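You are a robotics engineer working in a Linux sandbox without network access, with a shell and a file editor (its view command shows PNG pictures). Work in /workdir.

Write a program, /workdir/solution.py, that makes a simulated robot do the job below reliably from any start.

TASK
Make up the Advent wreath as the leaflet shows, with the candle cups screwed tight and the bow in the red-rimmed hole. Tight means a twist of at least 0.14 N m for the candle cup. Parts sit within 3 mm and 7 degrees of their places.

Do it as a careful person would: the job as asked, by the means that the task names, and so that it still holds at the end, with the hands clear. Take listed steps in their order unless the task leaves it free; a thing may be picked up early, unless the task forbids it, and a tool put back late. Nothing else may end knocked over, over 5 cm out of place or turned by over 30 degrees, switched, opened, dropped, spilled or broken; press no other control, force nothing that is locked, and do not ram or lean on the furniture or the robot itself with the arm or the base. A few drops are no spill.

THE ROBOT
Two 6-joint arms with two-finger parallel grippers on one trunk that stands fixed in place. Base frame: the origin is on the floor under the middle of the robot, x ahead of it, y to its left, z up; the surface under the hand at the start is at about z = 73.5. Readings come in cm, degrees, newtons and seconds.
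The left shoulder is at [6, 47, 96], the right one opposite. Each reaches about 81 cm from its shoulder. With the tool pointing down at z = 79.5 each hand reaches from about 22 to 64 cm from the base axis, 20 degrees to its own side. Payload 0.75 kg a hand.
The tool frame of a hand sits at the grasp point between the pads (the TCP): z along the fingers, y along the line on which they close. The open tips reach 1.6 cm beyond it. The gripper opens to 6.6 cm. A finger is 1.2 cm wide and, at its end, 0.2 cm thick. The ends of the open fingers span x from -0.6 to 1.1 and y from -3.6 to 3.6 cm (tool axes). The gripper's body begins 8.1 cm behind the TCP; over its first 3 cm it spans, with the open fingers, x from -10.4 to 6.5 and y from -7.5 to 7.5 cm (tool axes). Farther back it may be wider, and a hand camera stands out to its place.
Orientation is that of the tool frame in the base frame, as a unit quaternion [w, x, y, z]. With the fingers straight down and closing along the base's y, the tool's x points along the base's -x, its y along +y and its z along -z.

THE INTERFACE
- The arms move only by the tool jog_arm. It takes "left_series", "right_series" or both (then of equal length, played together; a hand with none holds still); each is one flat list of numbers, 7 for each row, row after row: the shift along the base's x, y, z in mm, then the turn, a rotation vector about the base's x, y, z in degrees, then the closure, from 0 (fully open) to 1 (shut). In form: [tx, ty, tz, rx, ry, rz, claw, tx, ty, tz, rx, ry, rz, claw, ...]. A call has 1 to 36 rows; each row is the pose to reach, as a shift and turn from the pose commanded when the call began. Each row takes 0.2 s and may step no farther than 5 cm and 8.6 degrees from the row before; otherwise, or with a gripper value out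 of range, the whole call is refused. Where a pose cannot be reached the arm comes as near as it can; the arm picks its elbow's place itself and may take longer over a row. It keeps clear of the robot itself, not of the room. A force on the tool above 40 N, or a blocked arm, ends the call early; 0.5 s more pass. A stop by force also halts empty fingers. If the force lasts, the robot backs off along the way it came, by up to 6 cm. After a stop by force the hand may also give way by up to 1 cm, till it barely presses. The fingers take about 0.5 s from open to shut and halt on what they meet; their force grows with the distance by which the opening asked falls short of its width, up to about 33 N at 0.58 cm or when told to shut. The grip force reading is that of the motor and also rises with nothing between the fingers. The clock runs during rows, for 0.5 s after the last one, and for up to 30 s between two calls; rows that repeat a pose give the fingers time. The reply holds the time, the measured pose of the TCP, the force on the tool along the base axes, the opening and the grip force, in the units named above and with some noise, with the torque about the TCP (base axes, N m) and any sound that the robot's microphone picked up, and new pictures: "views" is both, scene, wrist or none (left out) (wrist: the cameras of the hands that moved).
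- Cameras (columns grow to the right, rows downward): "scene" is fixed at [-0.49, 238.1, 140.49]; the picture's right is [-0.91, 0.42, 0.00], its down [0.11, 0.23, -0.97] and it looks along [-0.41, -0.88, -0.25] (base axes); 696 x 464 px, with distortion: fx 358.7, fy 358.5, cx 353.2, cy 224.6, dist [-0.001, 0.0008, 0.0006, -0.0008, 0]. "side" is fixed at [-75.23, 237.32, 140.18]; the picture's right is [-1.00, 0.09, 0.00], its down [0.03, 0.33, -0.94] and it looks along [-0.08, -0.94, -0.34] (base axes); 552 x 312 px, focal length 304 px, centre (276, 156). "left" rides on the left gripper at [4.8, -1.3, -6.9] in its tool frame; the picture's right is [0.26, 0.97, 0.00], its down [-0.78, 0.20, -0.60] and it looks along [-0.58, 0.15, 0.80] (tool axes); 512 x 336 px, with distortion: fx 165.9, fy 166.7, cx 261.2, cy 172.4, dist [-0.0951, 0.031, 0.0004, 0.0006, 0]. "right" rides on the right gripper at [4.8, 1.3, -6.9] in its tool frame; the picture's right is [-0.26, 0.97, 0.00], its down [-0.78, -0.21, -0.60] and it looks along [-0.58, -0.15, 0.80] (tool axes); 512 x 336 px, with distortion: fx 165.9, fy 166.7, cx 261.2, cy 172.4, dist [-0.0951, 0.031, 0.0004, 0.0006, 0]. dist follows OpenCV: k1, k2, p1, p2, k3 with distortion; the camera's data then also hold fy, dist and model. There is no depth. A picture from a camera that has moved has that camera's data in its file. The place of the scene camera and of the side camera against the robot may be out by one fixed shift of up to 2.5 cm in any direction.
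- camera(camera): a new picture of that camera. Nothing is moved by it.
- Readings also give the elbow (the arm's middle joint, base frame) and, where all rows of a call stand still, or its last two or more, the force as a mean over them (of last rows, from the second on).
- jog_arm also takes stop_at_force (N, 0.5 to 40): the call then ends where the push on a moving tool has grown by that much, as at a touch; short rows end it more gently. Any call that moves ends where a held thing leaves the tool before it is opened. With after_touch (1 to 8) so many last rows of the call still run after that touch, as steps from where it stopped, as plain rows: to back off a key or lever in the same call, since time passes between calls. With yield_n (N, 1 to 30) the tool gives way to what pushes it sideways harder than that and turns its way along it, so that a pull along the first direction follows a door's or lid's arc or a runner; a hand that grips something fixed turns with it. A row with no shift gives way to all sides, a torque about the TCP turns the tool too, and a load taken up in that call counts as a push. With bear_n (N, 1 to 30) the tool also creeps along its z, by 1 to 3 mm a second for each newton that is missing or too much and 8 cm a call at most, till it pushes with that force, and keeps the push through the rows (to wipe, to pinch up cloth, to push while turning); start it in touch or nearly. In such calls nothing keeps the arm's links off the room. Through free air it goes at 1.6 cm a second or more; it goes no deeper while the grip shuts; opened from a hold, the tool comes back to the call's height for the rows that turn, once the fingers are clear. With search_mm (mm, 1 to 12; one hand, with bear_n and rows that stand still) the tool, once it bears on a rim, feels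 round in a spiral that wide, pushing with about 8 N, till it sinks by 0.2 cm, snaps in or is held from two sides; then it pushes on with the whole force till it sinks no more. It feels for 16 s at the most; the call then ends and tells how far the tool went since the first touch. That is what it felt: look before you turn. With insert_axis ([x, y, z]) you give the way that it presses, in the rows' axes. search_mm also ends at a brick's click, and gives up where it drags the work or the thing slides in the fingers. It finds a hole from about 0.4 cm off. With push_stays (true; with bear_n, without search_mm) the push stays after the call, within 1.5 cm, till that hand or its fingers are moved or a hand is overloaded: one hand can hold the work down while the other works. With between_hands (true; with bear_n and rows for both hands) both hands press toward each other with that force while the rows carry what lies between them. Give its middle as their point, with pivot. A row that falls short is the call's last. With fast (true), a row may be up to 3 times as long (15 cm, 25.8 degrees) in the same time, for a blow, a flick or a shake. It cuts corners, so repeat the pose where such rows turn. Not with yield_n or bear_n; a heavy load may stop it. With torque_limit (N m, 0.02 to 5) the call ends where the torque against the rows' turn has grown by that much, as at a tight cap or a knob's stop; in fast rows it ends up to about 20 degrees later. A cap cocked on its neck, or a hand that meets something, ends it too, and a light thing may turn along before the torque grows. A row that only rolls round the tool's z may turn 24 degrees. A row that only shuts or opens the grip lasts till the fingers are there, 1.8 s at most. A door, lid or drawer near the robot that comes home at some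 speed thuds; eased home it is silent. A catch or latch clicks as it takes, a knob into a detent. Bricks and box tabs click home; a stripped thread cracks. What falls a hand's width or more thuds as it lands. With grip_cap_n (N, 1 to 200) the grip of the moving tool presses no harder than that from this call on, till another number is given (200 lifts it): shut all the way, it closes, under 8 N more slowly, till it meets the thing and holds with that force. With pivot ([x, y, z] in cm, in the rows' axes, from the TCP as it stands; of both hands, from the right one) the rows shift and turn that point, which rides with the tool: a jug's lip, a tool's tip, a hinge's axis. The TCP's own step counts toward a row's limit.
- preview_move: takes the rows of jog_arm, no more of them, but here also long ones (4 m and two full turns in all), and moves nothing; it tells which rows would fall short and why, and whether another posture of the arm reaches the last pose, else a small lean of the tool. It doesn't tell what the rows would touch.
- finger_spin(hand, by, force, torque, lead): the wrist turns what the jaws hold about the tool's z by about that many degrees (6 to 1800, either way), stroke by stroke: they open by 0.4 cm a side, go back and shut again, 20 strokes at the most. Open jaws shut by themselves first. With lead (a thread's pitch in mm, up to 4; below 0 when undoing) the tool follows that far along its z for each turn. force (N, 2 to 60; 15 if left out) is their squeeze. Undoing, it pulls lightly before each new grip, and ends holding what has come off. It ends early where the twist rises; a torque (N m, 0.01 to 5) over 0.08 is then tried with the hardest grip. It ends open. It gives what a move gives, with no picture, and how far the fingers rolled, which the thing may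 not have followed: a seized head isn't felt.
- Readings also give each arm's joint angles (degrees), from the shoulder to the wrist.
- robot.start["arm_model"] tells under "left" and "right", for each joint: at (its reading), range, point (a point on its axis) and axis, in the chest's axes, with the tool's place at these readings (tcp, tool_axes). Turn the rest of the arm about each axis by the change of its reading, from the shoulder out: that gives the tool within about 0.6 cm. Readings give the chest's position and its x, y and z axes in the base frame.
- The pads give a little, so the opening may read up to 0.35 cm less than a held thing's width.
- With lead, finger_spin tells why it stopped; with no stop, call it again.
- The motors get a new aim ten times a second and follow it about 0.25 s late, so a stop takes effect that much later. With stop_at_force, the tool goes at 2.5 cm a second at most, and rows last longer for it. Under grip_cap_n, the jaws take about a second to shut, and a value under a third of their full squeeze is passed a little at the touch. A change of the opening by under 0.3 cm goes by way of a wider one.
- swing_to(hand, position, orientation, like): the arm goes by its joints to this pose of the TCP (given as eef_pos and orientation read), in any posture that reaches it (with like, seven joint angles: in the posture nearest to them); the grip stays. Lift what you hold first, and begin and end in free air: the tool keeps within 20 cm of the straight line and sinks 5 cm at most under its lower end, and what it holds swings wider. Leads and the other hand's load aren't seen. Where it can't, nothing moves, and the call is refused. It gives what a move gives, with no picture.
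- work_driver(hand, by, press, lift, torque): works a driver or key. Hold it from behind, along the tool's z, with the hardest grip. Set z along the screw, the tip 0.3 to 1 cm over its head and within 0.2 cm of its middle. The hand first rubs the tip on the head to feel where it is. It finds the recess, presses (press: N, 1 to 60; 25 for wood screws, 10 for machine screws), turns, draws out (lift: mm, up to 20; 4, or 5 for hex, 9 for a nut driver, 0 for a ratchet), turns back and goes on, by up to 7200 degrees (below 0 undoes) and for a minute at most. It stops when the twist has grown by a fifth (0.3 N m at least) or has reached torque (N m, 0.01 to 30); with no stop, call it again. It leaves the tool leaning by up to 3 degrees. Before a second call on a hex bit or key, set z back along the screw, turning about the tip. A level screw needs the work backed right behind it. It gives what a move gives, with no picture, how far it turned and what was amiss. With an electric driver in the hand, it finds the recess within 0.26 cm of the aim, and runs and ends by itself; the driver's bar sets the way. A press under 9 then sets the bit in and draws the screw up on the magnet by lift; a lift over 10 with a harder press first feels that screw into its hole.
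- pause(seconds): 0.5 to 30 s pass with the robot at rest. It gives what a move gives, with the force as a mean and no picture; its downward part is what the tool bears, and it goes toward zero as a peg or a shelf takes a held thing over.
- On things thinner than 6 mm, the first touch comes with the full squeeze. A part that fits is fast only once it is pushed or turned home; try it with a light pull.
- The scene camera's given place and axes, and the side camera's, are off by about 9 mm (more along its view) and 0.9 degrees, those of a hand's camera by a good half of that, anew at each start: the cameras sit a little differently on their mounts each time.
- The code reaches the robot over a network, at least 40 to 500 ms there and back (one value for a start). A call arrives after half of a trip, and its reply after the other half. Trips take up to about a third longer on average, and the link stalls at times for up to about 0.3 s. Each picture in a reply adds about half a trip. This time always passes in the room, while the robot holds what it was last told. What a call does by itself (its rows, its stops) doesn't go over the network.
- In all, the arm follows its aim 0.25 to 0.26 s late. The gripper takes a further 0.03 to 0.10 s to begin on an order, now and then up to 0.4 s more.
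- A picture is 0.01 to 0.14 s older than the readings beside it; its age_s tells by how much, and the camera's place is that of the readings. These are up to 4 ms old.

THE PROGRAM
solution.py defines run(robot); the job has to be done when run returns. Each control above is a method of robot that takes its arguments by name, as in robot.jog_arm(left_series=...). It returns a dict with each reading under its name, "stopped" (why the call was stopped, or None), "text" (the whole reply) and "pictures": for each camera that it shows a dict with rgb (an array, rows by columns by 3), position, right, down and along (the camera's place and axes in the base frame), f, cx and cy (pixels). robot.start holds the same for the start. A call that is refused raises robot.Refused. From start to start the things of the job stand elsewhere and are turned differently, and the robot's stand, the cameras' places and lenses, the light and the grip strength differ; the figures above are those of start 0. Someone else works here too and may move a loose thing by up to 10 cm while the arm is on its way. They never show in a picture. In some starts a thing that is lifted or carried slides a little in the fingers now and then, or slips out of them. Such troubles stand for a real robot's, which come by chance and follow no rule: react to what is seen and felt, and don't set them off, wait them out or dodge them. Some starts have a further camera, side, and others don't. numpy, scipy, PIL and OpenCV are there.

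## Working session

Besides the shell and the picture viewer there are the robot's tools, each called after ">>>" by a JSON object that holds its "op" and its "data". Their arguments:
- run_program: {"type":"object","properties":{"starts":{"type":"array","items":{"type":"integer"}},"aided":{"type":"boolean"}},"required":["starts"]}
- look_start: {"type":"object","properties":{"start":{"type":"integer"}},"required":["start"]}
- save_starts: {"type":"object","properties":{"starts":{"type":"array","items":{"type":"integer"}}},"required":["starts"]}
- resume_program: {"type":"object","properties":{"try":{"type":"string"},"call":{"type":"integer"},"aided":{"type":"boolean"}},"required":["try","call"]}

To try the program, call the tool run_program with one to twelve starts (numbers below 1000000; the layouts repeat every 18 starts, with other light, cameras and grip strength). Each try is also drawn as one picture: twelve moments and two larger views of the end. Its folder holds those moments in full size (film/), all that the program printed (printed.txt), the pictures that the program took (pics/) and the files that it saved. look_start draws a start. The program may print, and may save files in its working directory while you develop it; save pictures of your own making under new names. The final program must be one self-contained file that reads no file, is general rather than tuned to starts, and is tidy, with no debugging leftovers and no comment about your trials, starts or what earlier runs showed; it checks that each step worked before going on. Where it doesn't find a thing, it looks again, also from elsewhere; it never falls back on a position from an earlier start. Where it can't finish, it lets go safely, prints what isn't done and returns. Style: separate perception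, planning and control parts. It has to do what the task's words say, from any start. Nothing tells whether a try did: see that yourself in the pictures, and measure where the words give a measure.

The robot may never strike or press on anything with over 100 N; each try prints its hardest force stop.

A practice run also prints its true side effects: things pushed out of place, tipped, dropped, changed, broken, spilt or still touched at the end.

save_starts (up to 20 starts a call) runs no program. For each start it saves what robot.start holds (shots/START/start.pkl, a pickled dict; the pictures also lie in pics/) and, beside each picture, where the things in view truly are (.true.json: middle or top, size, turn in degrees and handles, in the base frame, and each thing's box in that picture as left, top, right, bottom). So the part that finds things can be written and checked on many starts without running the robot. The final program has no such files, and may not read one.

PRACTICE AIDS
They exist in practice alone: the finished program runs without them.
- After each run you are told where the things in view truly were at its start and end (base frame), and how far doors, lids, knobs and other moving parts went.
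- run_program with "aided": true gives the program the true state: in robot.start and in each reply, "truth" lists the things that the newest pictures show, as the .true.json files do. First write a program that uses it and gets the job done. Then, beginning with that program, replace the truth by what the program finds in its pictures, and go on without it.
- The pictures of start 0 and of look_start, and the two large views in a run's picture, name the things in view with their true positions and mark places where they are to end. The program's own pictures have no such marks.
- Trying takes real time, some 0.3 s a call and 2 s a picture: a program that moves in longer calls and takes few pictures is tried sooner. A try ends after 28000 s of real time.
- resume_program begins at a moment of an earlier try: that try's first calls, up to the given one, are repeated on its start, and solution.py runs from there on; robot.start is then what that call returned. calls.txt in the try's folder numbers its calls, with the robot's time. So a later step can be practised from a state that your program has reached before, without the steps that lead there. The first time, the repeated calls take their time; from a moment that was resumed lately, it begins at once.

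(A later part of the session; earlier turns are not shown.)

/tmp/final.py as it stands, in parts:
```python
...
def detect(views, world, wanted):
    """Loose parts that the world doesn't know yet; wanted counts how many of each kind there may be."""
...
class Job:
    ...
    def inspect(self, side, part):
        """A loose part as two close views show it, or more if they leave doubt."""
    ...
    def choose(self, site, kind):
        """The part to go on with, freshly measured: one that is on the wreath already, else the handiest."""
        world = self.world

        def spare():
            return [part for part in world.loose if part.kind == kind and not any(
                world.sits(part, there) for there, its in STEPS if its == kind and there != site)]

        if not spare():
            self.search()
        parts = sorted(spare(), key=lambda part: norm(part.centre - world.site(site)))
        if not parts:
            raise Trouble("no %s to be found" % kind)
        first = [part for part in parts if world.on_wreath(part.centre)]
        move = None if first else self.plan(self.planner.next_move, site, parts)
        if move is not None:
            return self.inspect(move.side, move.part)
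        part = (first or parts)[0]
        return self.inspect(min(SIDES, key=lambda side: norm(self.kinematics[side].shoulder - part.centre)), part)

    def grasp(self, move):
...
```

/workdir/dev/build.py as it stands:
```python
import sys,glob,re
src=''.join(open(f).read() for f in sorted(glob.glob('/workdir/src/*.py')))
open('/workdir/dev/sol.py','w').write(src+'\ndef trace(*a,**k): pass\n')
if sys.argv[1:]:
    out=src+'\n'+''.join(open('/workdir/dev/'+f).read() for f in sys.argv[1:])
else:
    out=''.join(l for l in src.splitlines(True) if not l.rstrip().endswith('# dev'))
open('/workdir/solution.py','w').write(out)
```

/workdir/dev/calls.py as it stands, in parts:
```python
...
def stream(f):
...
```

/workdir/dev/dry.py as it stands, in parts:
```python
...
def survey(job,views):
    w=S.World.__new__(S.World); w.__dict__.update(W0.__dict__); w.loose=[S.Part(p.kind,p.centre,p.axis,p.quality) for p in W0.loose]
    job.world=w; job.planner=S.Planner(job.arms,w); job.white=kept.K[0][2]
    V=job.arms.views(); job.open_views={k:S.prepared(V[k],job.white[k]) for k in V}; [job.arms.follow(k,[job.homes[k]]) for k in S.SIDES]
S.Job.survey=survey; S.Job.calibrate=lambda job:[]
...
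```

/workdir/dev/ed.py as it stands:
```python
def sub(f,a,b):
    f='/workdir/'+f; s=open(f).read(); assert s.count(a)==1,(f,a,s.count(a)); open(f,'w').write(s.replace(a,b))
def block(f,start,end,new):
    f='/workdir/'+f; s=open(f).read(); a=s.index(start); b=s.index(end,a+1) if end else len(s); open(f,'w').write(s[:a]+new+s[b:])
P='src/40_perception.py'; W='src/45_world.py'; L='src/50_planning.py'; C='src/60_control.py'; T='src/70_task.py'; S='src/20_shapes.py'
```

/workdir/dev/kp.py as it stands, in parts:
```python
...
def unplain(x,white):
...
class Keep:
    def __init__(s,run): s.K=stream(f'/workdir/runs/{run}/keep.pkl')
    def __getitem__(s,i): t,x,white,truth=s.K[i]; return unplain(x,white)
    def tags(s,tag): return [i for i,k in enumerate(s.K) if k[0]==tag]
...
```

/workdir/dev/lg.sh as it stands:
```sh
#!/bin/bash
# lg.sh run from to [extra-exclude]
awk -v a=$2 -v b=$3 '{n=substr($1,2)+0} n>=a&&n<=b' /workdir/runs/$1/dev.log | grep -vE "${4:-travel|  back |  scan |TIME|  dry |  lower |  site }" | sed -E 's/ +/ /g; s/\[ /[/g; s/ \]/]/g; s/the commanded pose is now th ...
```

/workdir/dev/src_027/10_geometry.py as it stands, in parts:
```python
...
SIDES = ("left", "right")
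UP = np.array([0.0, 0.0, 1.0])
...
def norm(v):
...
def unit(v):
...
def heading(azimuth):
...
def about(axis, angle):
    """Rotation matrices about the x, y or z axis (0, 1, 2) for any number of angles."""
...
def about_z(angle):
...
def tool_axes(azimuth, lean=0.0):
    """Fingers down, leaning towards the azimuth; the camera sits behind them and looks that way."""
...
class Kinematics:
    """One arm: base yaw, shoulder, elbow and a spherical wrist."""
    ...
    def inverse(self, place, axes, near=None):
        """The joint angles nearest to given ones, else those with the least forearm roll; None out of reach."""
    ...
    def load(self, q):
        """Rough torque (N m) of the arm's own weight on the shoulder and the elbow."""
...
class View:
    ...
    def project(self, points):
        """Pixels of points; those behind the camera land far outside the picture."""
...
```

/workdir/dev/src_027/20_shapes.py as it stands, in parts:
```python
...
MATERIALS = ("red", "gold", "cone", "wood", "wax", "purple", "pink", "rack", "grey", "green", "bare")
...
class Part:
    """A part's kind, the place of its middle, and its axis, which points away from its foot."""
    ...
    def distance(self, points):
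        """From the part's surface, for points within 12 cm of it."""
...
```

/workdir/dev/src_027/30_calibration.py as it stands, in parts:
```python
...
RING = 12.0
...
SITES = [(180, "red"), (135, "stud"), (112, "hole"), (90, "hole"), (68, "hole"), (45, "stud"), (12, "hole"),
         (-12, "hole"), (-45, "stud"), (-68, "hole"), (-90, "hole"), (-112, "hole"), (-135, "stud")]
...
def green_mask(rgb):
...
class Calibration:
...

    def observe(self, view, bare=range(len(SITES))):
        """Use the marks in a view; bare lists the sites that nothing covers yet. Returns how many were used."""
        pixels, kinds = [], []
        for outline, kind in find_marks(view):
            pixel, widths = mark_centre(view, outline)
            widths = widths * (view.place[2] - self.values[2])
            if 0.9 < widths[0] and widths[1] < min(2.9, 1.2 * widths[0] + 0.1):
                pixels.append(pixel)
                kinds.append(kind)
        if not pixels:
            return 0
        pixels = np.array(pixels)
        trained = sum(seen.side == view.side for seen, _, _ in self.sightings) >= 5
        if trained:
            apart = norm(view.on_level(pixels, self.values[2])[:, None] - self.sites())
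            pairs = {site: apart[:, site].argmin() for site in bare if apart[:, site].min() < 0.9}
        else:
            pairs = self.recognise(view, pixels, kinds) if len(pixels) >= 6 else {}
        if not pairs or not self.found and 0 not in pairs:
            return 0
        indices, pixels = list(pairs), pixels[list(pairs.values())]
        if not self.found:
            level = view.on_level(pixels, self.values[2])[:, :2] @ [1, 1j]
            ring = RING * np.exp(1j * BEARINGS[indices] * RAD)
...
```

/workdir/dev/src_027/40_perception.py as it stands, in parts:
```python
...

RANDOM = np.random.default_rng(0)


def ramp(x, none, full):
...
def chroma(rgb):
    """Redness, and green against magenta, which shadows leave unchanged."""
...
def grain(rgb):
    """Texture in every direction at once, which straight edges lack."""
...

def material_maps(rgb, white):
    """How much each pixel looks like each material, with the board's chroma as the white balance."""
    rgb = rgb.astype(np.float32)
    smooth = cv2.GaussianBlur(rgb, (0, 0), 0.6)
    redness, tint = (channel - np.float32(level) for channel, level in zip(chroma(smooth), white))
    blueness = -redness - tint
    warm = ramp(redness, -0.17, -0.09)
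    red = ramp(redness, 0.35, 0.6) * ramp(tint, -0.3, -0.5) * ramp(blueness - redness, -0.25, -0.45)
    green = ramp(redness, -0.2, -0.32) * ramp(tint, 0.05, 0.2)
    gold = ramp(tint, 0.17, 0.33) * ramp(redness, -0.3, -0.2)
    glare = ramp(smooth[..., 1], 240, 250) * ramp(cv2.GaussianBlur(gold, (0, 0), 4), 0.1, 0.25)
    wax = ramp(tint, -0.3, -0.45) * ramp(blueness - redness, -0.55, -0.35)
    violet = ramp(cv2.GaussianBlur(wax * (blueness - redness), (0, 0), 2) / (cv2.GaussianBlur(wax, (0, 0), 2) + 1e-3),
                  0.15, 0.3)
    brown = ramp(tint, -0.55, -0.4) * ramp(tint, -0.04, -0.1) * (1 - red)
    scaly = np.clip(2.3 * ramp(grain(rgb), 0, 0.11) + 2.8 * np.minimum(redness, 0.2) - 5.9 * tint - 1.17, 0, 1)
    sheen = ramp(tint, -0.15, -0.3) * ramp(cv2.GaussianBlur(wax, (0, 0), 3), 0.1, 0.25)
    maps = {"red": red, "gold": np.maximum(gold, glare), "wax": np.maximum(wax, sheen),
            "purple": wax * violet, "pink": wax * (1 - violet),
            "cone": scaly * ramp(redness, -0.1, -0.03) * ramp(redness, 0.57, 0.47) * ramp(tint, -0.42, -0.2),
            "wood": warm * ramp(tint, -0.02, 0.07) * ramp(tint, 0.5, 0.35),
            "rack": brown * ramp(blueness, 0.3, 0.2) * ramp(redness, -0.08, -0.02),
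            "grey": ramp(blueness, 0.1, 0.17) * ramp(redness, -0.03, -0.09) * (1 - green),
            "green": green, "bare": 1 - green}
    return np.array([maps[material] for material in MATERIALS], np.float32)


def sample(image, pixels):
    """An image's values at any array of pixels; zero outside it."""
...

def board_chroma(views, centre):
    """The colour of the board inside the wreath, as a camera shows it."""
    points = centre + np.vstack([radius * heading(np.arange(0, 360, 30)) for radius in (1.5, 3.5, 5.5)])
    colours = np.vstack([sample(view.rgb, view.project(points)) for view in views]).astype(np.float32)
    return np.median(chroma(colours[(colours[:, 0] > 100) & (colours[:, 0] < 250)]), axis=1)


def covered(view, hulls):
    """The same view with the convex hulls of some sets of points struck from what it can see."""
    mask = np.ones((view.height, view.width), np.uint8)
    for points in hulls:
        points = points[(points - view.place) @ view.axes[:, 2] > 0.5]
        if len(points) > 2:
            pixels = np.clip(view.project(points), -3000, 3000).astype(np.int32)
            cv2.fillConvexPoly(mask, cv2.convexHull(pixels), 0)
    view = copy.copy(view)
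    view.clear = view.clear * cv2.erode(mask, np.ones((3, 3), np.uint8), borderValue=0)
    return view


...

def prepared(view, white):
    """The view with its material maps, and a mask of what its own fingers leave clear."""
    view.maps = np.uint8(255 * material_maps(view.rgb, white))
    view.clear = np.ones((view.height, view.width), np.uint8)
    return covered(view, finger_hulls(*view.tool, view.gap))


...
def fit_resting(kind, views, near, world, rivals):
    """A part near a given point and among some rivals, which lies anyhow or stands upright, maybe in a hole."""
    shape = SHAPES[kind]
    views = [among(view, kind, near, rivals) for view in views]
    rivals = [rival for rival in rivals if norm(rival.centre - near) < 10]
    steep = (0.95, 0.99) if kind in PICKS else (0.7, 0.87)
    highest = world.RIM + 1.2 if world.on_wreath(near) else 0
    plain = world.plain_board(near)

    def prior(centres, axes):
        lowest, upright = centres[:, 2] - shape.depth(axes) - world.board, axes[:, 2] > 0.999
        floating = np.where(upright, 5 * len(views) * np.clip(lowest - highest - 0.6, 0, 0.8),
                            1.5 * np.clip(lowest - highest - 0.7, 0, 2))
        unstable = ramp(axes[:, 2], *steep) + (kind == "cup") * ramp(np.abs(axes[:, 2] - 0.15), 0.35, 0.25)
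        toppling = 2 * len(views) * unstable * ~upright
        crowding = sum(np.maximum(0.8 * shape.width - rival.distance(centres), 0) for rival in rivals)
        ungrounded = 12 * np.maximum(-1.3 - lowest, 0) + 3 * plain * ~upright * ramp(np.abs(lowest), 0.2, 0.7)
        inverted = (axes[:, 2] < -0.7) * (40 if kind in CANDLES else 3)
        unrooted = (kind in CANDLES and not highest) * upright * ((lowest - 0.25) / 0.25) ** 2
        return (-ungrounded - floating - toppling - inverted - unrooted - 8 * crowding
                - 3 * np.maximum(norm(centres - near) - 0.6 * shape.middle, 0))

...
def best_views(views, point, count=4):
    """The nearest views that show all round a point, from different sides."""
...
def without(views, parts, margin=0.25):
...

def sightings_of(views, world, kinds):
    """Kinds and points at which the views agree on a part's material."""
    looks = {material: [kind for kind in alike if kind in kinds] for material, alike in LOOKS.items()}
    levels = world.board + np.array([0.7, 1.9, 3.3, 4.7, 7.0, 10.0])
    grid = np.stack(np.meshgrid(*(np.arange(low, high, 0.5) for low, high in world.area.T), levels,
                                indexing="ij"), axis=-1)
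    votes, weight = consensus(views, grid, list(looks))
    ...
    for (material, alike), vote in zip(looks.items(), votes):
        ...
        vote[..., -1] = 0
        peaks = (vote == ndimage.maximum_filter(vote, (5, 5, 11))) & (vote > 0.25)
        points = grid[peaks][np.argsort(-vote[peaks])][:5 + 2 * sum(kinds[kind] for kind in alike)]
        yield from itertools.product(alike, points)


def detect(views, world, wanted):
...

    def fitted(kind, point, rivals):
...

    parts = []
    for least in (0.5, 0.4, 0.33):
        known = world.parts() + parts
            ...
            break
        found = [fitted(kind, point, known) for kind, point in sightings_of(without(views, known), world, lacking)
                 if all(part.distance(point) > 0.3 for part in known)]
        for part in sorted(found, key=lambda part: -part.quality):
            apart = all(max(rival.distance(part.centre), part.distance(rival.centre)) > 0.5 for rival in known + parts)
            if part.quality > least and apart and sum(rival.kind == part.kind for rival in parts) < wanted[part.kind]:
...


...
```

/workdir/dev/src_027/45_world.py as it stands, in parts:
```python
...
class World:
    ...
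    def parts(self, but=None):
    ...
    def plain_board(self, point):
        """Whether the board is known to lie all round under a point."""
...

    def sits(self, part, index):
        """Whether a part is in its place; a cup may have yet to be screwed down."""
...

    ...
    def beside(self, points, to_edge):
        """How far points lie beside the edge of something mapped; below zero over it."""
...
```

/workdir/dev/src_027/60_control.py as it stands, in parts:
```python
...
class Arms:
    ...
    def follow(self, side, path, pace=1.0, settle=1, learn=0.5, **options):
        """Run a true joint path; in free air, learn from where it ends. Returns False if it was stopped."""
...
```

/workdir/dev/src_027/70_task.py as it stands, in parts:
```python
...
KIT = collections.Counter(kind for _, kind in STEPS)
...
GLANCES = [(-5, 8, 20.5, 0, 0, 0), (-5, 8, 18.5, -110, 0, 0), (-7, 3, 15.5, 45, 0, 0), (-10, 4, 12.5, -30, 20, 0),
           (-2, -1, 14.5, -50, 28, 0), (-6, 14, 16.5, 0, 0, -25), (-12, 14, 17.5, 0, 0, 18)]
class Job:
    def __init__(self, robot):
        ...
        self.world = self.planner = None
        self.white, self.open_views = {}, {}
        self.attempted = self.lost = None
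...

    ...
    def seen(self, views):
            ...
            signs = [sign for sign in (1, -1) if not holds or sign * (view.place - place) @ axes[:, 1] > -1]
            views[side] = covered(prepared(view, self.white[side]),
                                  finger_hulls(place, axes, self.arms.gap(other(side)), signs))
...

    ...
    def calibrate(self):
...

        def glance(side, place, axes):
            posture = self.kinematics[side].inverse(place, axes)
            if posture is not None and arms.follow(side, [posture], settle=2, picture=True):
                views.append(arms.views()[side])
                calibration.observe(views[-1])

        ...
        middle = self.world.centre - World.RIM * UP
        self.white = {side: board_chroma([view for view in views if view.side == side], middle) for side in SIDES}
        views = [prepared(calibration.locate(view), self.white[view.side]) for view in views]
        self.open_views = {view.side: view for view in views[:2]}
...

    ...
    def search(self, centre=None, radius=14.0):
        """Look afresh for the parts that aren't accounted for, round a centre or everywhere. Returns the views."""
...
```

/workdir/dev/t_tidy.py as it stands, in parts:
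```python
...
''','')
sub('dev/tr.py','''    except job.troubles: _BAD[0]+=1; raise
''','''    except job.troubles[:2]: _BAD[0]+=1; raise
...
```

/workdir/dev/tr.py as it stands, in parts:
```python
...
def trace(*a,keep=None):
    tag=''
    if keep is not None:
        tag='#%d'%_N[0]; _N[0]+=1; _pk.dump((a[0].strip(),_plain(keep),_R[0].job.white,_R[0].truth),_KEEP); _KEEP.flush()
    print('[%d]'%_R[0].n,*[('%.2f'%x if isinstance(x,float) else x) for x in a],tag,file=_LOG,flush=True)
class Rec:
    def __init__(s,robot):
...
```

```bash
cd /workdir/dev; export OMP_NUM_THREADS=1; cat > x5b.py <<'E'
import sys,time
from kp import *
for run in sys.argv[1:]:
    K=Keep(run); t=K.tags('survey')
    if not t: continue
    V,W=K[K.tags('survey0')[0]]
    q={k:sorted(round(float(p.quality),2) for p in W.loose if p.kind==k) for k in KIT}
    known=W.parts(); t0=time.time(); false=[]
    for k,pt in sightings_of(without(V,known),W,collections.Counter(cone=4)):
        if all(p.distance(pt)>0.3 for p in known):
            near=best_views(V,pt,5)
            if len(near)>1: p=fit_resting(k,near,pt,W,known); false.append((round(float(p.quality),2),tuple(p.centre.round().astype(int).tolist())))
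    g=[float(np.median(grain(v.rgb.astype(np.float32))[v.maps[MATERIALS.index('green')]>250])) for v in V[:16] if v.side=='right'][1:4]
    print(run[-11:],'cones',q['cone'],'minother',min(min(v or [9]) for k,v in q.items() if k!='cone'),'false',sorted(false)[::-1][:2],len(false),'grain %.3f'%np.mean(g),'%ds'%(time.time()-t0),flush=True)
E
R=($(ls ../runs | grep -E '^02[67]')); python3 x5b.py ${R[@]:0:12} > /tmp/w/o1 2>&1 & python3 x5b.py ${R[@]:12:12} > /tmp/w/o2 2>&1; wait; cat /tmp/w/o1 /tmp/w/o2
```

```text
026_start29 cones [0.61, 0.63, 0.74, 0.78] minother 0.69 false [(0.15, (53, -39, 76)), (-0.03, (54, -34, 77))] 13 grain 0.052 13s
026_start31 cones [0.65, 0.71, 0.71, 0.73] minother 0.66 false [(0.16, (54, 39, 77)), (0.14, (53, -39, 75))] 13 grain 0.046 14s
026_start32 cones [0.64, 0.67, 0.67, 0.73] minother 0.57 false [(0.34, (28, -26, 75)), (0.08, (53, -38, 77))] 13 grain 0.045 16s
026_start33 cones [0.61, 0.62, 0.66, 0.82] minother 0.69 false [(0.15, (54, -21, 77)), (0.13, (34, -38, 75))] 13 grain 0.055 15s
026_start34 cones [0.54, 0.58, 0.58, 0.61] minother 0.47 false [(0.4, (31, -47, 75)), (0.2, (54, 28, 77))] 13 grain 0.036 14s
026_start35 cones [0.43, 0.51, 0.66, 0.67] minother 0.65 false [(0.3, (46, -45, 75)), (0.26, (53, -40, 76))] 13 grain 0.050 14s
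026_start36 cones [0.73, 0.75, 0.76, 0.77] minother 0.56 false [(0.26, (31, -34, 76)), (0.18, (52, 33, 76))] 13 grain 0.048 15s
026_start38 cones [0.49, 0.66, 0.71, 0.78] minother 0.61 false [(0.26, (55, 38, 75)), (0.13, (34, -25, 75))] 13 grain 0.057 14s
026_start39 cones [0.55, 0.64, 0.66, 0.75] minother 0.57 false [(0.17, (34, -24, 76)), (0.15, (37, -32, 75))] 13 grain 0.039 14s
026_start43 cones [0.67, 0.74, 0.74, 0.75] minother 0.53 false [(0.29, (40, -24, 76)), (0.03, (54, -40, 75))] 13 grain 0.049 13s
026_start45 cones [0.48, 0.53, 0.61, 0.62] minother 0.56 false [(0.3, (37, -29, 75)), (0.08, (53, 38, 77))] 13 grain 0.047 13s
026_start46 cones [0.49, 0.6, 0.6, 0.63] minother 0.65 false [(0.27, (33, -21, 76)), (0.23, (35, -23, 75))] 13 grain 0.065 14s
027_start37 cones [0.47, 0.49, 0.53, 0.69] minother 0.62 false [(0.19, (43, -17, 77)), (0.15, (44, -15, 76))] 13 grain 0.065 13s
027_start40 cones [0.59, 0.78, 0.84, 0.85] minother 0.49 false [(0.05, (34, -21, 77)), (0.03, (54, -35, 77))] 13 grain 0.062 14s
027_start41 cones [0.51, 0.52, 0.6, 0.65] minother 0.7 false [(0.16, (48, -23, 75)), (0.01, (34, -25, 76))] 13 grain 0.044 15s
027_start42 cones [0.63, 0.68, 0.71, 0.73] minother 0.54 false [(0.49, (28, -34, 75)), (-0.0, (34, -26, 76))] 13 grain 0.053 16s
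027_start44 cones [0.4, 0.43] minother 0.55 false [(0.3, (27, -22, 75)), (0.28, (64, -30, 76))] 13 grain 0.026 14s
027_start47 cones [0.57, 0.61, 0.68, 0.75] minother 0.6 false [(0.22, (53, -39, 75)), (-0.01, (54, 38, 77))] 13 grain 0.044 12s
027_start48 cones [0.62, 0.66, 0.75, 0.79] minother 0.64 false [(0.19, (29, -30, 75)), (0.09, (34, -19, 77))] 13 grain 0.052 14s
027_start49 cones [0.59, 0.64, 0.67, 0.75] minother 0.69 false [(0.2, (53, -39, 75)), (0.14, (63, -25, 75))] 13 grain 0.064 13s
027_start50 cones [0.64, 0.71, 0.76, 0.79] minother 0.58 false [(0.33, (28, -26, 75)), (0.14, (53, -38, 77))] 13 grain 0.065 14s
027_start51 cones [0.56, 0.64, 0.67, 0.68] minother 0.58 false [(0.03, (55, 38, 77)), (-0.04, (33, -25, 76))] 13 grain 0.038 14s
027_start52 cones [0.56, 0.58, 0.59, 0.61] minother 0.41 false [(0.07, (33, -34, 76)), (0.04, (53, -51, 77))] 13 grain 0.037 13s
027_start53 cones [0.44, 0.63, 0.66, 0.67] minother 0.64 false [(0.21, (54, -40, 75)), (0.18, (47, -44, 75))] 13 grain 0.049 15s
```

```bash
cd /workdir/dev; export OMP_NUM_THREADS=1; cat > t2e.py <<'E'
from ed import *
sub(P,'''def material_maps(rgb, white):
    """How much each pixel looks like each material, with the board's chroma as the white balance."""
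    rgb = rgb.astype(np.float32)
    smooth = cv2.GaussianBlur(rgb, (0, 0), 0.6)
    redness, tint = (channel - np.float32(level) for channel, level in zip(chroma(smooth), white))
''','''def material_maps(rgb, optics):
    """How much each pixel looks like each material."""
    rgb = rgb.astype(np.float32)
    smooth = cv2.GaussianBlur(rgb, (0, 0), 0.6)
    redness, tint = (channel - np.float32(level) for channel, level in zip(chroma(smooth), optics.white))
''')
sub(P,'''    scaly = np.clip(2.3 * ramp(grain(rgb), 0, 0.11) + 2.8 * np.minimum(redness, 0.2) - 5.9 * tint - 1.17, 0, 1)
''','''    rough = ramp(grain(rgb), 0, 0.11 * optics.sharpness)
    scaly = np.clip(2.3 * rough + 2.8 * np.minimum(redness, 0.2) - 5.9 * tint - 1.17, 0, 1)
''')
block(P,'def board_chroma','def covered','''def optics_of(views, centre):
    """A camera's white balance, from the board inside the wreath, and its sharpness, from the wreath's needles."""
    points = centre + np.vstack([radius * heading(np.arange(0, 360, 30)) for radius in (1.5, 3.5, 5.5)])
    colours = np.vstack([sample(view.rgb, view.project(points)) for view in views]).astype(np.float32)
    white = np.median(chroma(colours[(colours[:, 0] > 100) & (colours[:, 0] < 250)]), axis=1)
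    points = centre + 2 * UP + np.vstack([(RING + out) * heading(np.arange(0, 360, 5)) for out in (-1.5, 1.5)])
    needles = np.concatenate([sample(grain(view.rgb.astype(np.float32)), pixels)[sample(
        np.uint8(green_mask(view.rgb)), pixels) > 0] for view in views for pixels in [view.project(points)]])
    return Optics(white, float(np.clip(np.median(needles) / 0.05, 0.45, 1)))


''')
sub(P,'''RANDOM = np.random.default_rng(0)
''','''RANDOM = np.random.default_rng(0)
Optics = collections.namedtuple("Optics", "white sharpness")
''')
sub(P,'def prepared(view, white):','def prepared(view, optics):')
sub(P,'material_maps(view.rgb, white))','material_maps(view.rgb, optics))')
sub(T,'self.white, self.open_views = {}, {}','self.optics, self.open_views = {}, {}')
sub(T,'prepared(view, self.white[side])','prepared(view, self.optics[side])')
sub(T,'self.white = {side: board_chroma(','self.optics = {side: optics_of(')
sub(T,'self.white[view.side]','self.optics[view.side]')
sub('dev/tr.py','_R[0].job.white','{k:tuple(v) for k,v in _R[0].job.optics.items()}')
sub('dev/dry.py','job.white=kept.K[0][2]','job.optics={k:S.Optics(*v) for k,v in kept.optics.items()}')
sub('dev/dry.py','job.white[k]','job.optics[k]')
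sub('dev/kp.py','''    def __init__(s,run): s.K=stream(f'/workdir/runs/{run}/keep.pkl')
    def __getitem__(s,i): t,x,white,truth=s.K[i]; return unplain(x,white)''','''    def __init__(s,run,old=False):
        s.K=stream(f'/workdir/runs/{run}/keep.pkl'); w=s.K[0][2]
        s.optics={k:Optics(*v) if isinstance(v,tuple) else Optics(v,1.0) for k,v in w.items()}
        if not old and not isinstance(w['left'],tuple) and s.tags('survey0'):
            x=s.K[s.tags('survey0')[0]][1]; V=unplain([v for i,v in enumerate(x[0][:16]) if i<2 or v[1]['gap']<6],s.optics)
            s.optics={k:optics_of([v for v in V if v.side==k],x[1][1]['centre']-3*UP) for k in w}
    def __getitem__(s,i): t,x,white,truth=s.K[i]; return unplain(x,s.optics)''')
E
python3 t2e.py; python3 build.py tr.py; cat > x6.py <<'E'
import sys,time
from kp import *
for run in sys.argv[1:]:
  for old in (True,False):
    K=Keep(run,old); V,W=K[K.tags('survey0')[0]]
    if run=='027_start44': W.loose+=[Part('cone',c,UP) for c in ([38.06,-46.5,74.94],[63.64,-30.07,75.57])]
    if not old and K.optics['right'].sharpness>0.93: print('   sharp',[round(o.sharpness,2) for o in K.optics.values()]); continue
    q=[]
    for p in [p for p in W.loose if p.kind=='cone']:
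        f=fit_resting('cone',best_views(V,p.centre,5),p.centre,W,W.parts(p)); q.append(round(float(f.quality),2)); W.loose[W.loose.index(p)]=f
    known=W.parts(); false=[]
    for k,pt in sightings_of(without(V,known),W,collections.Counter(cone=2)):
        if all(p.distance(pt)>0.3 for p in known):
            near=best_views(V,pt,5)
            if len(near)>1: p=fit_resting(k,near,pt,W,known); false.append((round(float(p.quality),2),tuple(p.centre.round().astype(int).tolist())))
    others=[p for p in known if p.kind!='cone']; pts=[pt for k,pt in sightings_of(without(V,others),W,collections.Counter(cone=14))]
    rank=[next((i for i,pt in enumerate(pts) if norm(pt-p.centre)<2.5),-1) for p in known if p.kind=='cone']
    print(run[-11:],[round(o.sharpness,2) for o in K.optics.values()],'cones',q,'rank',rank,'false',sorted(false)[::-1][:2],flush=True)
E
python3 x6.py 027_start44 026_start34 027_start52 026_start35 027_start41 > /tmp/w/o1 2>&1 & python3 x6.py 027_start51 026_start39 026_start32 026_start45 027_start42 027_start37 > /tmp/w/o2 2>&1; wait; cat /tmp/w/o1 /tmp/w/o2
```

```text
027_start44 [1.0, 1.0] cones [0.43, 0.4, 0.23, 0.28] rank [2, 0, 8, 1] false [(-0.02, (34, -26, 76)), (-0.15, (43, -39, 77))]
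027_start44 [1.0, 0.55] cones [0.62, 0.53, 0.52, 0.54] rank [2, 0, 3, 1] false [(0.21, (54, -40, 76)), (0.08, (34, -26, 75))]
026_start34 [1.0, 1.0] cones [0.61, 0.58, 0.54, 0.58] rank [0, 2, 3, 1] false [(0.12, (33, -34, 76)), (0.07, (53, -50, 76))]
026_start34 [0.76, 0.76] cones [0.6, 0.58, 0.59, 0.57] rank [0, 2, 1, 3] false [(0.16, (33, -34, 76)), (0.13, (53, -50, 76))]
027_start52 [1.0, 1.0] cones [0.59, 0.61, 0.56, 0.58] rank [3, 2, 0, 1] false [(0.08, (33, -34, 76)), (0.04, (53, -51, 77))]
027_start52 [0.8, 0.79] cones [0.58, 0.61, 0.56, 0.57] rank [3, 0, 1, 2] false [(0.11, (33, -34, 76)), (0.09, (53, -51, 77))]
026_start35 [1.0, 1.0] cones [0.67, 0.66, 0.51, 0.43] rank [0, 2, 3, 1] false [(0.26, (53, -40, 76)), (0.01, (44, -40, 77))]
   sharp [0.96, 1.0]
027_start41 [1.0, 1.0] cones [0.64, 0.6, 0.53, 0.51] rank [2, 3, 1, 0] false [(0.01, (34, -25, 76)), (-0.03, (54, -40, 77))]
027_start41 [1.0, 0.92] cones [0.64, 0.6, 0.53, 0.51] rank [2, 3, 1, 0] false [(-0.02, (44, -40, 77)), (-0.03, (54, -41, 77))]
027_start51 [1.0, 1.0] cones [0.67, 0.68, 0.64, 0.56] rank [1, 0, 3, 2] false [(-0.03, (53, 38, 77)), (-0.04, (33, -25, 76))]
027_start51 [1.0, 0.79] cones [0.7, 0.66, 0.67, 0.58] rank [3, 0, 2, 1] false [(-0.02, (44, -41, 77)), (-0.03, (53, 38, 77))]
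026_start39 [1.0, 1.0] cones [0.75, 0.64, 0.66, 0.55] rank [3, 0, 2, 1] false [(0.17, (34, -24, 76)), (0.07, (54, -40, 77))]
026_start39 [0.89, 0.78] cones [0.76, 0.63, 0.68, 0.53] rank [3, 0, 2, 1] false [(0.12, (54, -40, 77)), (0.08, (34, -25, 75))]
026_start32 [1.0, 1.0] cones [0.73, 0.68, 0.66, 0.64] rank [2, 1, 0, 3] false [(0.08, (53, -38, 77)), (-0.05, (34, -25, 76))]
   sharp [1.0, 0.94]
026_start45 [1.0, 1.0] cones [0.55, 0.62, 0.61, 0.48] rank [1, 0, -1, 2] false [(0.32, (37, -29, 75)), (0.01, (53, -40, 77))]
   sharp [1.0, 0.99]
027_start42 [1.0, 1.0] cones [0.73, 0.71, 0.68, 0.6] rank [3, 1, 0, 2] false [(0.01, (34, -26, 76)), (-0.05, (45, -40, 77))]
   sharp [1.0, 1.0]
027_start37 [1.0, 1.0] cones [0.69, 0.53, 0.49, 0.47] rank [3, 0, 2, 1] false [(0.15, (44, -15, 76)), (0.06, (54, -34, 77))]
   sharp [1.0, 1.0]
```

```bash
cd /workdir/dev; export OMP_NUM_THREADS=1; cat > t3e.py <<'E'
from ed import *
block(P,'def optics_of','def covered','''def optics_of(views, centre):
    """A camera's white balance, from the board inside the wreath, and its sharpness, from the wreath's needles."""
    circle = heading(np.arange(0, 360, 5))
    board = centre + np.vstack([radius * circle[::6] for radius in (1.5, 3.5, 5.5)])
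    ring = centre + 2 * UP + np.vstack([radius * circle for radius in (RING - 1.5, RING + 1.5)])
    colours, needles = [], []
    for view in views:
        rgb, pixels = view.rgb.astype(np.float32), view.project(ring)
        colours += [colour for colour in sample(rgb, view.project(board)) if 100 < colour[0] < 250]
        needles += list(sample(grain(rgb), pixels)[green_mask(sample(rgb, pixels))])
    return Optics(np.median(chroma(np.array(colours)), axis=1), float(np.clip(np.median(needles) / 0.05, 0.45, 1)))


''')
sub(P,'''    plain = world.plain_board(near)
''','''    plain, level = world.plain_board(near), 0.25 if world.at_edge(near) else 1
''')
sub(P,'toppling = 2 * len(views) * unstable * ~upright','toppling = 2 * level * len(views) * unstable * ~upright')
sub(W,'''    def sits(self''','''    def at_edge(self, point):
        """Whether the board is known to end near a point, so that a part may lean on its edge there."""
        return not self.headroom and abs(self.beside(point[None], self.to_board)[0]) < 2.5

    def sits(self''')
sub(P,'''def sightings_of(views, world, kinds):
    """Kinds and points at which the views agree on a part's material."""''','''def sightings_of(views, world, kinds, spare):
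    """Kinds and points at which the views agree on a part's material, with some spare ones for false alarms."""''')
sub(P,'[:5 + 2 * sum(','[:spare + 2 * sum(')
sub(P,'for least in (0.5, 0.4, 0.33):','for least, spare in ((0.5, 5), (0.4, 8), (0.33, 12)):')
sub(P,'''        found = [fitted(kind, point, known) for kind, point in sightings_of(without(views, known), world, lacking)
                 if all(part.distance(point) > 0.3 for part in known)]
''','''        found = [fitted(kind, point, known)
                 for kind, point in sightings_of(without(views, known), world, lacking, spare)
                 if all(part.distance(point) > 0.3 for part in known)]
''')
sub(T,'''            posture = self.kinematics[side].inverse(place, axes)
            if posture is not None and arms.follow(side, [posture], settle=2, picture=True):
''','''            nearer = unit((self.kinematics[side].shoulder - place) * [1, 1, 0])
            postures = (self.kinematics[side].inverse(place + back * nearer, axes) for back in range(14))
            posture = next((q for q in postures if q is not None and q[2] > 35), None)
            if posture is not None and arms.follow(side, [posture], settle=2, picture=True):
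''')
sub(T,'''        def glance(side, place, axes):
''','''        def glance(side, place, axes):
            """Look from a pose, or from as near to it as the arm gets with its elbow bent."""
''')
sub('src/30_calibration.py','''    def observe(self, view, bare=range(len(SITES))):
        """Use the marks in a view; bare lists the sites that nothing covers yet. Returns how many were used."""''','''    def observe(self, view):
        """Use the marks in a view of the bare wreath. Returns how many were used."""''')
sub('src/30_calibration.py','for site in bare if apart','for site in range(len(SITES)) if apart')
E
python3 t3e.py; python3 build.py tr.py; cat > x7.py <<'E'
from kp import *
import glob,os
for r in ('027_start44','026_start34','027_start37'): K=Keep(r); print(r,K.optics,K.K[0][2])
K=Keep('027_start52'); V,W=K[K.tags('survey')[0]]
for i in (10,12,29,30,32,33,34):
    V,found,part,rivals=K[i]; p=fit_resting('cup',V,part.centre,W,rivals); print(i,round(p.tilt),round(p.quality,2),end=' | ')
print()
for d in sorted(glob.glob('../runs/026_*')):
    S=stream(d+'/keep.pkl'); T=S[-1][3]; T=T['things'] if isinstance(T,dict) else T
    print(d[-7:],[(t['name'][:4],t['tilt']) for t in T if t.get('tilt',0)>1],len(T),end='; ')
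kin={s:Kinematics(pickle.load(open('/workdir/shots/0/start.pkl','rb')),s) for s in SIDES}
for x,y,z,az,lean,roll in GLANCES:
    place=np.array([41.1,-10,77.45])+[x,y,z]; axes=about_z(az)@about(0,roll)@tool_axes(0,lean); n=unit((kin['left'].shoulder-place)*[1,1,0])
    print(next((b,q.round()) for b in range(14) for q in [kin['left'].inverse(place+b*n,axes)] if q is not None and q[2]>35))
E
python3 x7.py; for a in "027_start37 680 695" "027_start40 752 760" "027_start41 480 495" "027_start47 215 232" "027_start47 650 662" "027_start53 780 790"; do echo $a; W=150 bash lg.sh $a 'travel|dry|scan|TIME|site'; done
```

```text
027_start44 {'left': Optics(white=array([0.23, 0.08], dtype=float32), sharpness=1.0), 'right': Optics(white=array([0.16, 0.09], dtype=float32), sharpness=0.5489188432693481)} {'left': array([0.23, 0.08], dtype=float32), 'right': array([0.16, 0.09], dtype=float32)}
026_start34 {'left': Optics(white=array([0.14, 0.12], dtype=float32), sharpness=0.7547104358673096), 'right': Optics(white=array([0.14, 0.1 ], dtype=float32), sharpness=0.7621015310287476)} {'left': array([0.14, 0.12], dtype=float32), 'right': array([0.14, 0.1 ], dtype=float32)}
027_start37 {'left': Optics(white=array([0.16, 0.1 ], dtype=float32), sharpness=1.0), 'right': Optics(white=array([0.15, 0.1 ], dtype=float32), sharpness=1.0)} {'left': array([0.16, 0.1 ], dtype=float32), 'right': array([0.15, 0.11], dtype=float32)}
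10 25 0.52 | 12 41 0.68 | 29 35 0.77 | 30 0 0.18 | 32 41 0.77 | 33 31 0.56 | 34 34 0.79 | 
start29 [] 16; start31 [] 16; start32 [] 16; start33 [] 16; start34 [] 16; start35 [] 16; start36 [] 16; start38 [] 16; start39 [] 16; start43 [] 16; start45 [] 16; start46 [] 16; (3, array([58., 43., 39.,  0., 98., 58.]))
(2, array([ 58.,  46.,  38.,   0.,  96., -52.]))
(5, array([ 63.,  47.,  42.,   0.,  91., 108.]))
(0, array([ 69.,  40.,  62., -14.,  63.,  44.]))
(0, array([62., 53., 36., -6., 63., 13.]))
(0, array([50., 22., 87., 20., 53., 41.]))
(0, array([ 65.,  41.,  50.,  -8., 105.,  64.]))
027_start37 680 695
[682] confirm [-0.01 -0.02 -0.12] 0.80 None None #79
[682] STEP 10 red 
[685] inspect red [42.87 -15.83 78.42] [0.03 0.1 0.] 2 0.86 #80
[685] move right 2.80 0.15 [0.15 0. 0.45] [-0.71 0. -0.71] None 
[686] pregrasp [0.3 -0.23 0.56] -0.43 #81
[686] TROUBLE Trouble('the red has moved') 
[687] STEP 10 red 
[689] inspect red [42.72 -13.66 78.77] [-0.15 2.17 0.34] 0 -0.42 #82
[689] TROUBLE Trouble('the red is no longer there') 
027_start40 752 760
[753] confirm [0.1 0.09 -0.06] 0.75 None None #89
[753] STEP 10 red 
[757] inspect red [26.21 -31.23 76.35] [-4.79 -2.62 0.37] 72 0.82 #90
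[757] TROUBLE Trouble('the red has moved') 
[758] STEP 10 red 
[760] inspect red [26.16 -31.31 76.36] [-0.05 -0.08 0.01] 70 0.83 #91
[760] move right 3.50 0.15 [0.15 0. 0.9] [-0.87 0. -0.5] None 
027_start41 480 495
[480] in [-0.56 0.75 -18.74] [-0.3 -2.4 2.6] 
[484] confirm [-0.05 0.01 0.1] 0.83 None None #35
[484] STEP 9 cone 
[487] inspect cone [58.31 -39.38 77.67] [3.08 -1.33 -0.66] 0 -0.02 #36
[487] TROUBLE Trouble('the cone is no longer there') 
[493] recheck cone [-0.01 -0.14 -0.13] 0.65 0.69 
[493] recheck cone [-0.08 -0.04 -0.11] 0.60 0.63 
[493] recheck cone [0.07 -0.02 -0.19] 0.51 0.52 
[493] search [55.23 -38.05 78.32] 5 Counter() #37
[493] STEP 9 cone 
[495] inspect cone [46.07 -42.44 76.11] [0.17 0.04 0.23] 76 0.66 #38
[495] rival cone [0.04 0. 0.11] 98 93 0.63 0.60 
[495] move right 4.60 0.15 [0.19 0. 0.92] [-0.87 0. -0.5] None 
027_start47 215 232
[215] back True [0.1 -0.2 0.33] [2.8 -2. 3.3] 
[216] back True [0.14 -0.06 0.16] [-1. 0. 2.1] 
[217] back True [-0.08 0.15 -0.22] [-10.7 8.4 1.8] 
[218] back True [0.02 0. -0.07] [-0.6 -0.1 1.3] 
[220] turned 11 740 True twist 0.13 excess 0.04 [-0.01 -0.02 -0.22] [-0.02 -0.01 -0.21] 2.53 [49.47 8.58 79.81] 
[221] turned 110 850 True twist 0.10 excess 0.01 [-0.02 -0.01 -0.21] [-0.11 0.08 -0.24] 2.53 [49.47 8.58 79.81] 
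[223] back True [0.05 -0.13 0.25] [1.3 -0.5 2.1] 
[224] back True [-0.1 0.12 -0.19] [-1.3 1.1 2.4] 
[225] back True [0.01 -0.15 0.21] [-1.9 0. 3.3] 
[226] back True [-0.24 0.25 -0.33] [-13.1 10.7 0.5] 
[226] TROUBLE Trouble("the fingers can't get round the cup") 
[227] STEP 5 cup 
[229] inspect cup [49.35 8.6 79.84] [-0.19 0.11 0.05] 0 1.01 #14
[229] move left 0.30 0.15 [0.12 0. 0.75] [0. 0. -1.] None 
[231] pregrasp [0.1 0.07 -0.05] 0.88 #15
027_start47 650 662
[653] inspect gold [30.09 -52.39 74.98] [-0.01 -0.1 0.06] 68 0.85 #65
[653] move right 5.20 0.15 [0.15 0. 0.9] [-0.62 0. -0.79] None 
[654] pregrasp [0.14 0.05 0.02] 0.77 #66
[655] !! right hand out of reach, approached as far as the arm can: row 3 (row 3: the arm would meet the robot's body; short by 0.6 cm and 0.0 degrees
[656] !! right hand out of reach, approached as far as the arm can: row 7 (row 7: the arm would meet the robot's body; short by 0.7 cm and 0.0 degrees
[656] at [-0.61 0.16 3.63] [-4.1 0.4 3.8] 
[656] TROUBLE Trouble("the fingers can't get at the gold") 
[657] STEP 6 gold 
[659] inspect gold [30.04 -52.31 74.98] [-0.04 0.09 0.] 72 0.81 #67
[659] move right 6.30 0.15 [0.15 0. 0.9] [1. 0. -0.] [40.82 0.38 76.03] 
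[660] pregrasp [0.14 -0.09 0.01] 0.80 #68
[662] at [-0.1 0.02 0.06] [0.9 -0.7 4.1] 
027_start53 780 790
[781] confirm [0.02 -0.03 -0.18] 0.84 None None #99
[781] STEP 3 red 
[786] inspect red [38.53 -34.38 75.73] [1.51 1.82 -0.06] 71 0.65 #100
[786] TROUBLE Trouble('the red has moved') 
[787] STEP 3 red 
[789] inspect red [38.66 -34.41 75.83] [0.13 -0.03 0.1] 70 0.66 #101
[789] move right 6.80 0.15 [0.15 0. 0.9] [-0.87 0. -0.5] None 
[790] pregrasp [-0.07 0.05 0.02] 0.78 #102
```

```bash
cd /workdir; export OMP_NUM_THREADS=1; python3 - <<'E'
import glob,re,collections
tot=collections.defaultdict(list); gr=[]
for d in sorted(glob.glob('runs/027_*')):
    cur=None; n=collections.Counter(); m=collections.Counter(); f=0
    for l in open(d+'/dev.log'):
        w=l.split()
        if len(w)>1 and w[1]=='STEP': cur=(int(w[2]),w[3])
        if ' landed ' in l: n[cur]+=1
        if ' held ' in l: m[cur]+=1
        if ' felt ' in l: f+=1
    print(d[-7:],'felt',f,[(k,v,m[k]) for k,v in n.items() if v>2 or m[k]>5])
    for k,v in n.items(): tot[k[1]].append(v)
print({k:sorted(collections.Counter(v).items()) for k,v in tot.items()})
for d in sorted(glob.glob('runs/02[567]_*')):
    g=[float(l.split()[3]) for l in open(d+'/dev.log') if l.split()[1:2]==['gap']]
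    if g: gr.append(round(max(g)))
print(sorted(gr))
E
grep -h '!!' runs/027_*/dev.log | sed -E 's/^\[[0-9]+\] +//; s/[0-9.]+/N/g' | cut -c1-110 | sort | uniq -c | sort -rn | head -12; grep -h "looked over" runs/027_*/dev.log
```

```text
start37 felt 0 []
start40 felt 2 [((6, 'gold'), 3, 4)]
start41 felt 0 [((7, 'gold'), 5, 9), ((6, 'gold'), 6, 10)]
start42 felt 1 []
start44 felt 2 [((0, 'bow'), 4, 6), ((4, 'cone'), 3, 5)]
start47 felt 0 []
start48 felt 0 []
start49 felt 0 []
start50 felt 2 []
start51 felt 1 []
start52 felt 0 []
start53 felt 1 [((7, 'gold'), 3, 5)]
{'cup': [(1, 47), (2, 1)], 'bow': [(1, 11), (4, 1)], 'cone': [(1, 45), (2, 2), (3, 1)], 'gold': [(1, 17), (2, 3), (3, 2), (5, 1), (6, 1)], 'red': [(1, 22), (2, 2)], 'purple': [(1, 36)], 'pink': [(1, 12)]}
[22, 22, 22, 22, 23, 24, 25, 25, 25, 27, 28, 28, 29, 30, 30, 32, 32, 33, 33, 33, 33, 33, 33, 33, 33, 34, 34, 34, 34, 34, 34, 34, 34, 34, 34, 34]
      6 !! the left tool went since the first touch: [-N, N, -N] / stopped in row N (left hand): it sank and bears aga
      2 !! the right tool went since the first touch: [-N, -N, -N] / stopped in row N (right hand): it sank and bears 
      2 !! right hand out of reach, approached as far as the arm can: row N (row N: the arm would meet the robot's bod
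      1 !! left hand out of reach, approached as far as the arm can: row N (row N: the arm would meet the robot's body
[886] looked over [] #119
[959] looked over [] #126
[974] looked over [] #143
[946] looked over [] #116
[928] looked over [(11, 'cone')] #120
[891] looked over [] #115
[899] looked over [] #120
[904] looked over [(2, 'cone')] #117
[917] looked over [] #119
[835] looked over [] #106
[1000] looked over [(8, 'purple')] #129
[931] looked over [] #128
```

```bash
cd /workdir; for s in 44 49 52; do grep -E " over |looked" -A6 runs/027_start$s/dev.log | grep -E "over [0-9]+ .* (0\.[0-3]|-0\.)[0-9]+ $|over 8 |inspect|STEP" | cut -c1-140; done; python3 - <<'E'
import glob,re,numpy as np,collections
R=collections.defaultdict(list); C=collections.defaultdict(list)
for d in sorted(glob.glob('runs/02[67]_*')):
    for l in open(d+'/dev.log'):
        w=l.split()
        if w[1:2]==['STEP']: kind=w[3]
        if w[1:2]==['over']:
            v=np.array(re.search(r' \[(.*?)\]',l).group(1).split(),float); R[w[3]].append((np.hypot(*v[:2]),v[2],float(w[-1])))
        if w[1:2]==['confirm']:
            m=re.search(r' \[(.*?)\] (\S+)',l); v=np.array(m.group(1).split(),float); C[kind].append((np.hypot(*v[:2]),v[2],float(m.group(2))))
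np.set_printoptions(precision=2,suppress=True,linewidth=200)
for n,D in (('over',R),('confirm',C)):
  for k,v in D.items():
    v=np.array(v); print(n,k,len(v),'xy',np.sort(v[:,0])[-3:],'z',np.sort(v[:,1])[[0,1,2,-3,-2,-1]],'q',np.sort(v[:,2])[:4])
E
```

```text
[928]   over 8 purple [-0.08  0.01  0.17] 0.91 
[928]   over 9 cone [-0.07 -0.02 -0.02] 0.27 
[928]   over 11 cone [ 0.17 -0.24 -0.19] 0.06 
[928] STEP 11 cone 
[904]   over 8 purple [ 0.04 -0.07 -0.45] 0.83 
[904]   over 2 cone [ 0.17 -0.06 -0.44] 0.18 
[904] STEP 2 cone 
[1000]   over 8 purple [ 0.75  0.17 -0.22] 0.83 
[1000] STEP 8 purple 
[1004]   inspect purple [ 49.11 -18.81  85.24] [ 0.13 -0.09 -0.01] 0 0.91 #130
over purple 72 xy [0.5  0.53 0.77] z [-0.83 -0.45 -0.39  0.37  0.57  0.61] q [0.67 0.67 0.7  0.7 ]
over pink 24 xy [0.17 0.39 0.41] z [-0.2  -0.2  -0.18  0.33  0.37  0.42] q [0.63 0.65 0.65 0.71]
over bow 24 xy [0.1  0.13 0.14] z [-0.14 -0.08 -0.06  0.19  0.21  0.51] q [0.71 0.77 0.79 0.81]
over cone 96 xy [0.34 0.47 0.47] z [-0.54 -0.51 -0.47  0.24  0.26  0.33] q [0.06 0.18 0.27 0.41]
over gold 48 xy [0.16 0.16 0.17] z [-0.44 -0.37 -0.37 -0.03 -0.   -0.  ] q [0.   0.26 0.75 0.76]
over red 48 xy [0.17 0.18 0.49] z [-0.54 -0.51 -0.45 -0.06 -0.06 -0.03] q [0.8  0.81 0.86 0.87]
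confirm cup 98 xy [0.25 0.25 0.27] z [-0.85 -0.28  0.03  0.69  0.7   0.72] q [0.09 0.19 0.33 0.43]
confirm bow 24 xy [0.23 0.29 0.31] z [-0.   -0.    0.05  0.22  0.26  0.32] q [0.73 0.75 0.76 0.78]
confirm cone 96 xy [0.44 0.51 0.58] z [-0.26 -0.22 -0.22  0.23  0.26  0.27] q [0.38 0.46 0.47 0.47]
confirm gold 48 xy [0.24 0.32 0.41] z [-0.35 -0.32 -0.32 -0.05 -0.03 -0.02] q [0.6  0.61 0.64 0.66]
confirm red 48 xy [0.22 0.22 0.54] z [-0.4  -0.33 -0.29  0.06  0.08  0.09] q [0.74 0.81 0.82 0.82]
confirm purple 72 xy [0.38 0.43 0.54] z [-0.42 -0.13 -0.04  0.33  0.33  0.37] q [0.73 0.78 0.81 0.83]
confirm pink 24 xy [0.24 0.29 0.43] z [-0.13  0.03  0.04  0.23  0.28  0.33] q [0.74 0.77 0.8  0.81]
```

```bash
cd /workdir/dev; export OMP_NUM_THREADS=1; cat > t4e.py <<'E'
from ed import *
sub(T,'''        return self.inspect(min(SIDES, key=lambda side: norm(self.kinematics[side].shoulder - part.centre)), part)
''','''        side = min(SIDES, key=lambda side: norm(self.kinematics[side].shoulder - part.centre))
        part = self.inspect(side, part)
        if first and not world.sits(part, site):
            part = self.inspect(side, part)
        return part
''')
sub(T,'''        """The part to go on with, freshly measured: one that is on the wreath already, else the handiest."""''','''        """The part to go on with, freshly measured: one that is on the wreath already, else the handiest. One that
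        seems out of place on the wreath gets a second look before it is disturbed."""''')
E
python3 t4e.py; python3 build.py && cp ../solution.py /tmp/final.py && python3 unused.py; python3 build.py tr.py; python3 dry.py 12 024_start12; grep -E "TROUBLE|CRASH" /tmp/w/dry_start12/dev.log | head -3
cat > x8.py <<'E'
from kp import *
import time
K=Keep('027_start44'); V,W=K[K.tags('survey0')[0]]; W.loose=[]; t=time.time(); P=detect(V,W,KIT if isinstance(KIT,collections.Counter) else collections.Counter(KIT)); print(len(P),[(p.kind,round(float(p.quality),2)) for p in P],time.time()-t)
E
python3 x8.py; cp -r ../src src_028
```

```text
unused const _
unused const _
The wreath is made up.
sim time 2046
/tmp/w/dry_start12/dev.log
17 [('cup', 0.97), ('cup', 0.95), ('cup', 0.95), ('purple', 0.94), ('purple', 0.97), ('purple', 0.95), ('pink', 0.91), ('cup', 0.84), ('bow', 0.78), ('gold', 0.7), ('cone', 0.62), ('gold', 0.59), ('red', 0.61), ('red', 0.55), ('cone', 0.54), ('cone', 0.53), ('cone', 0.53)] 68.2112283706665
```

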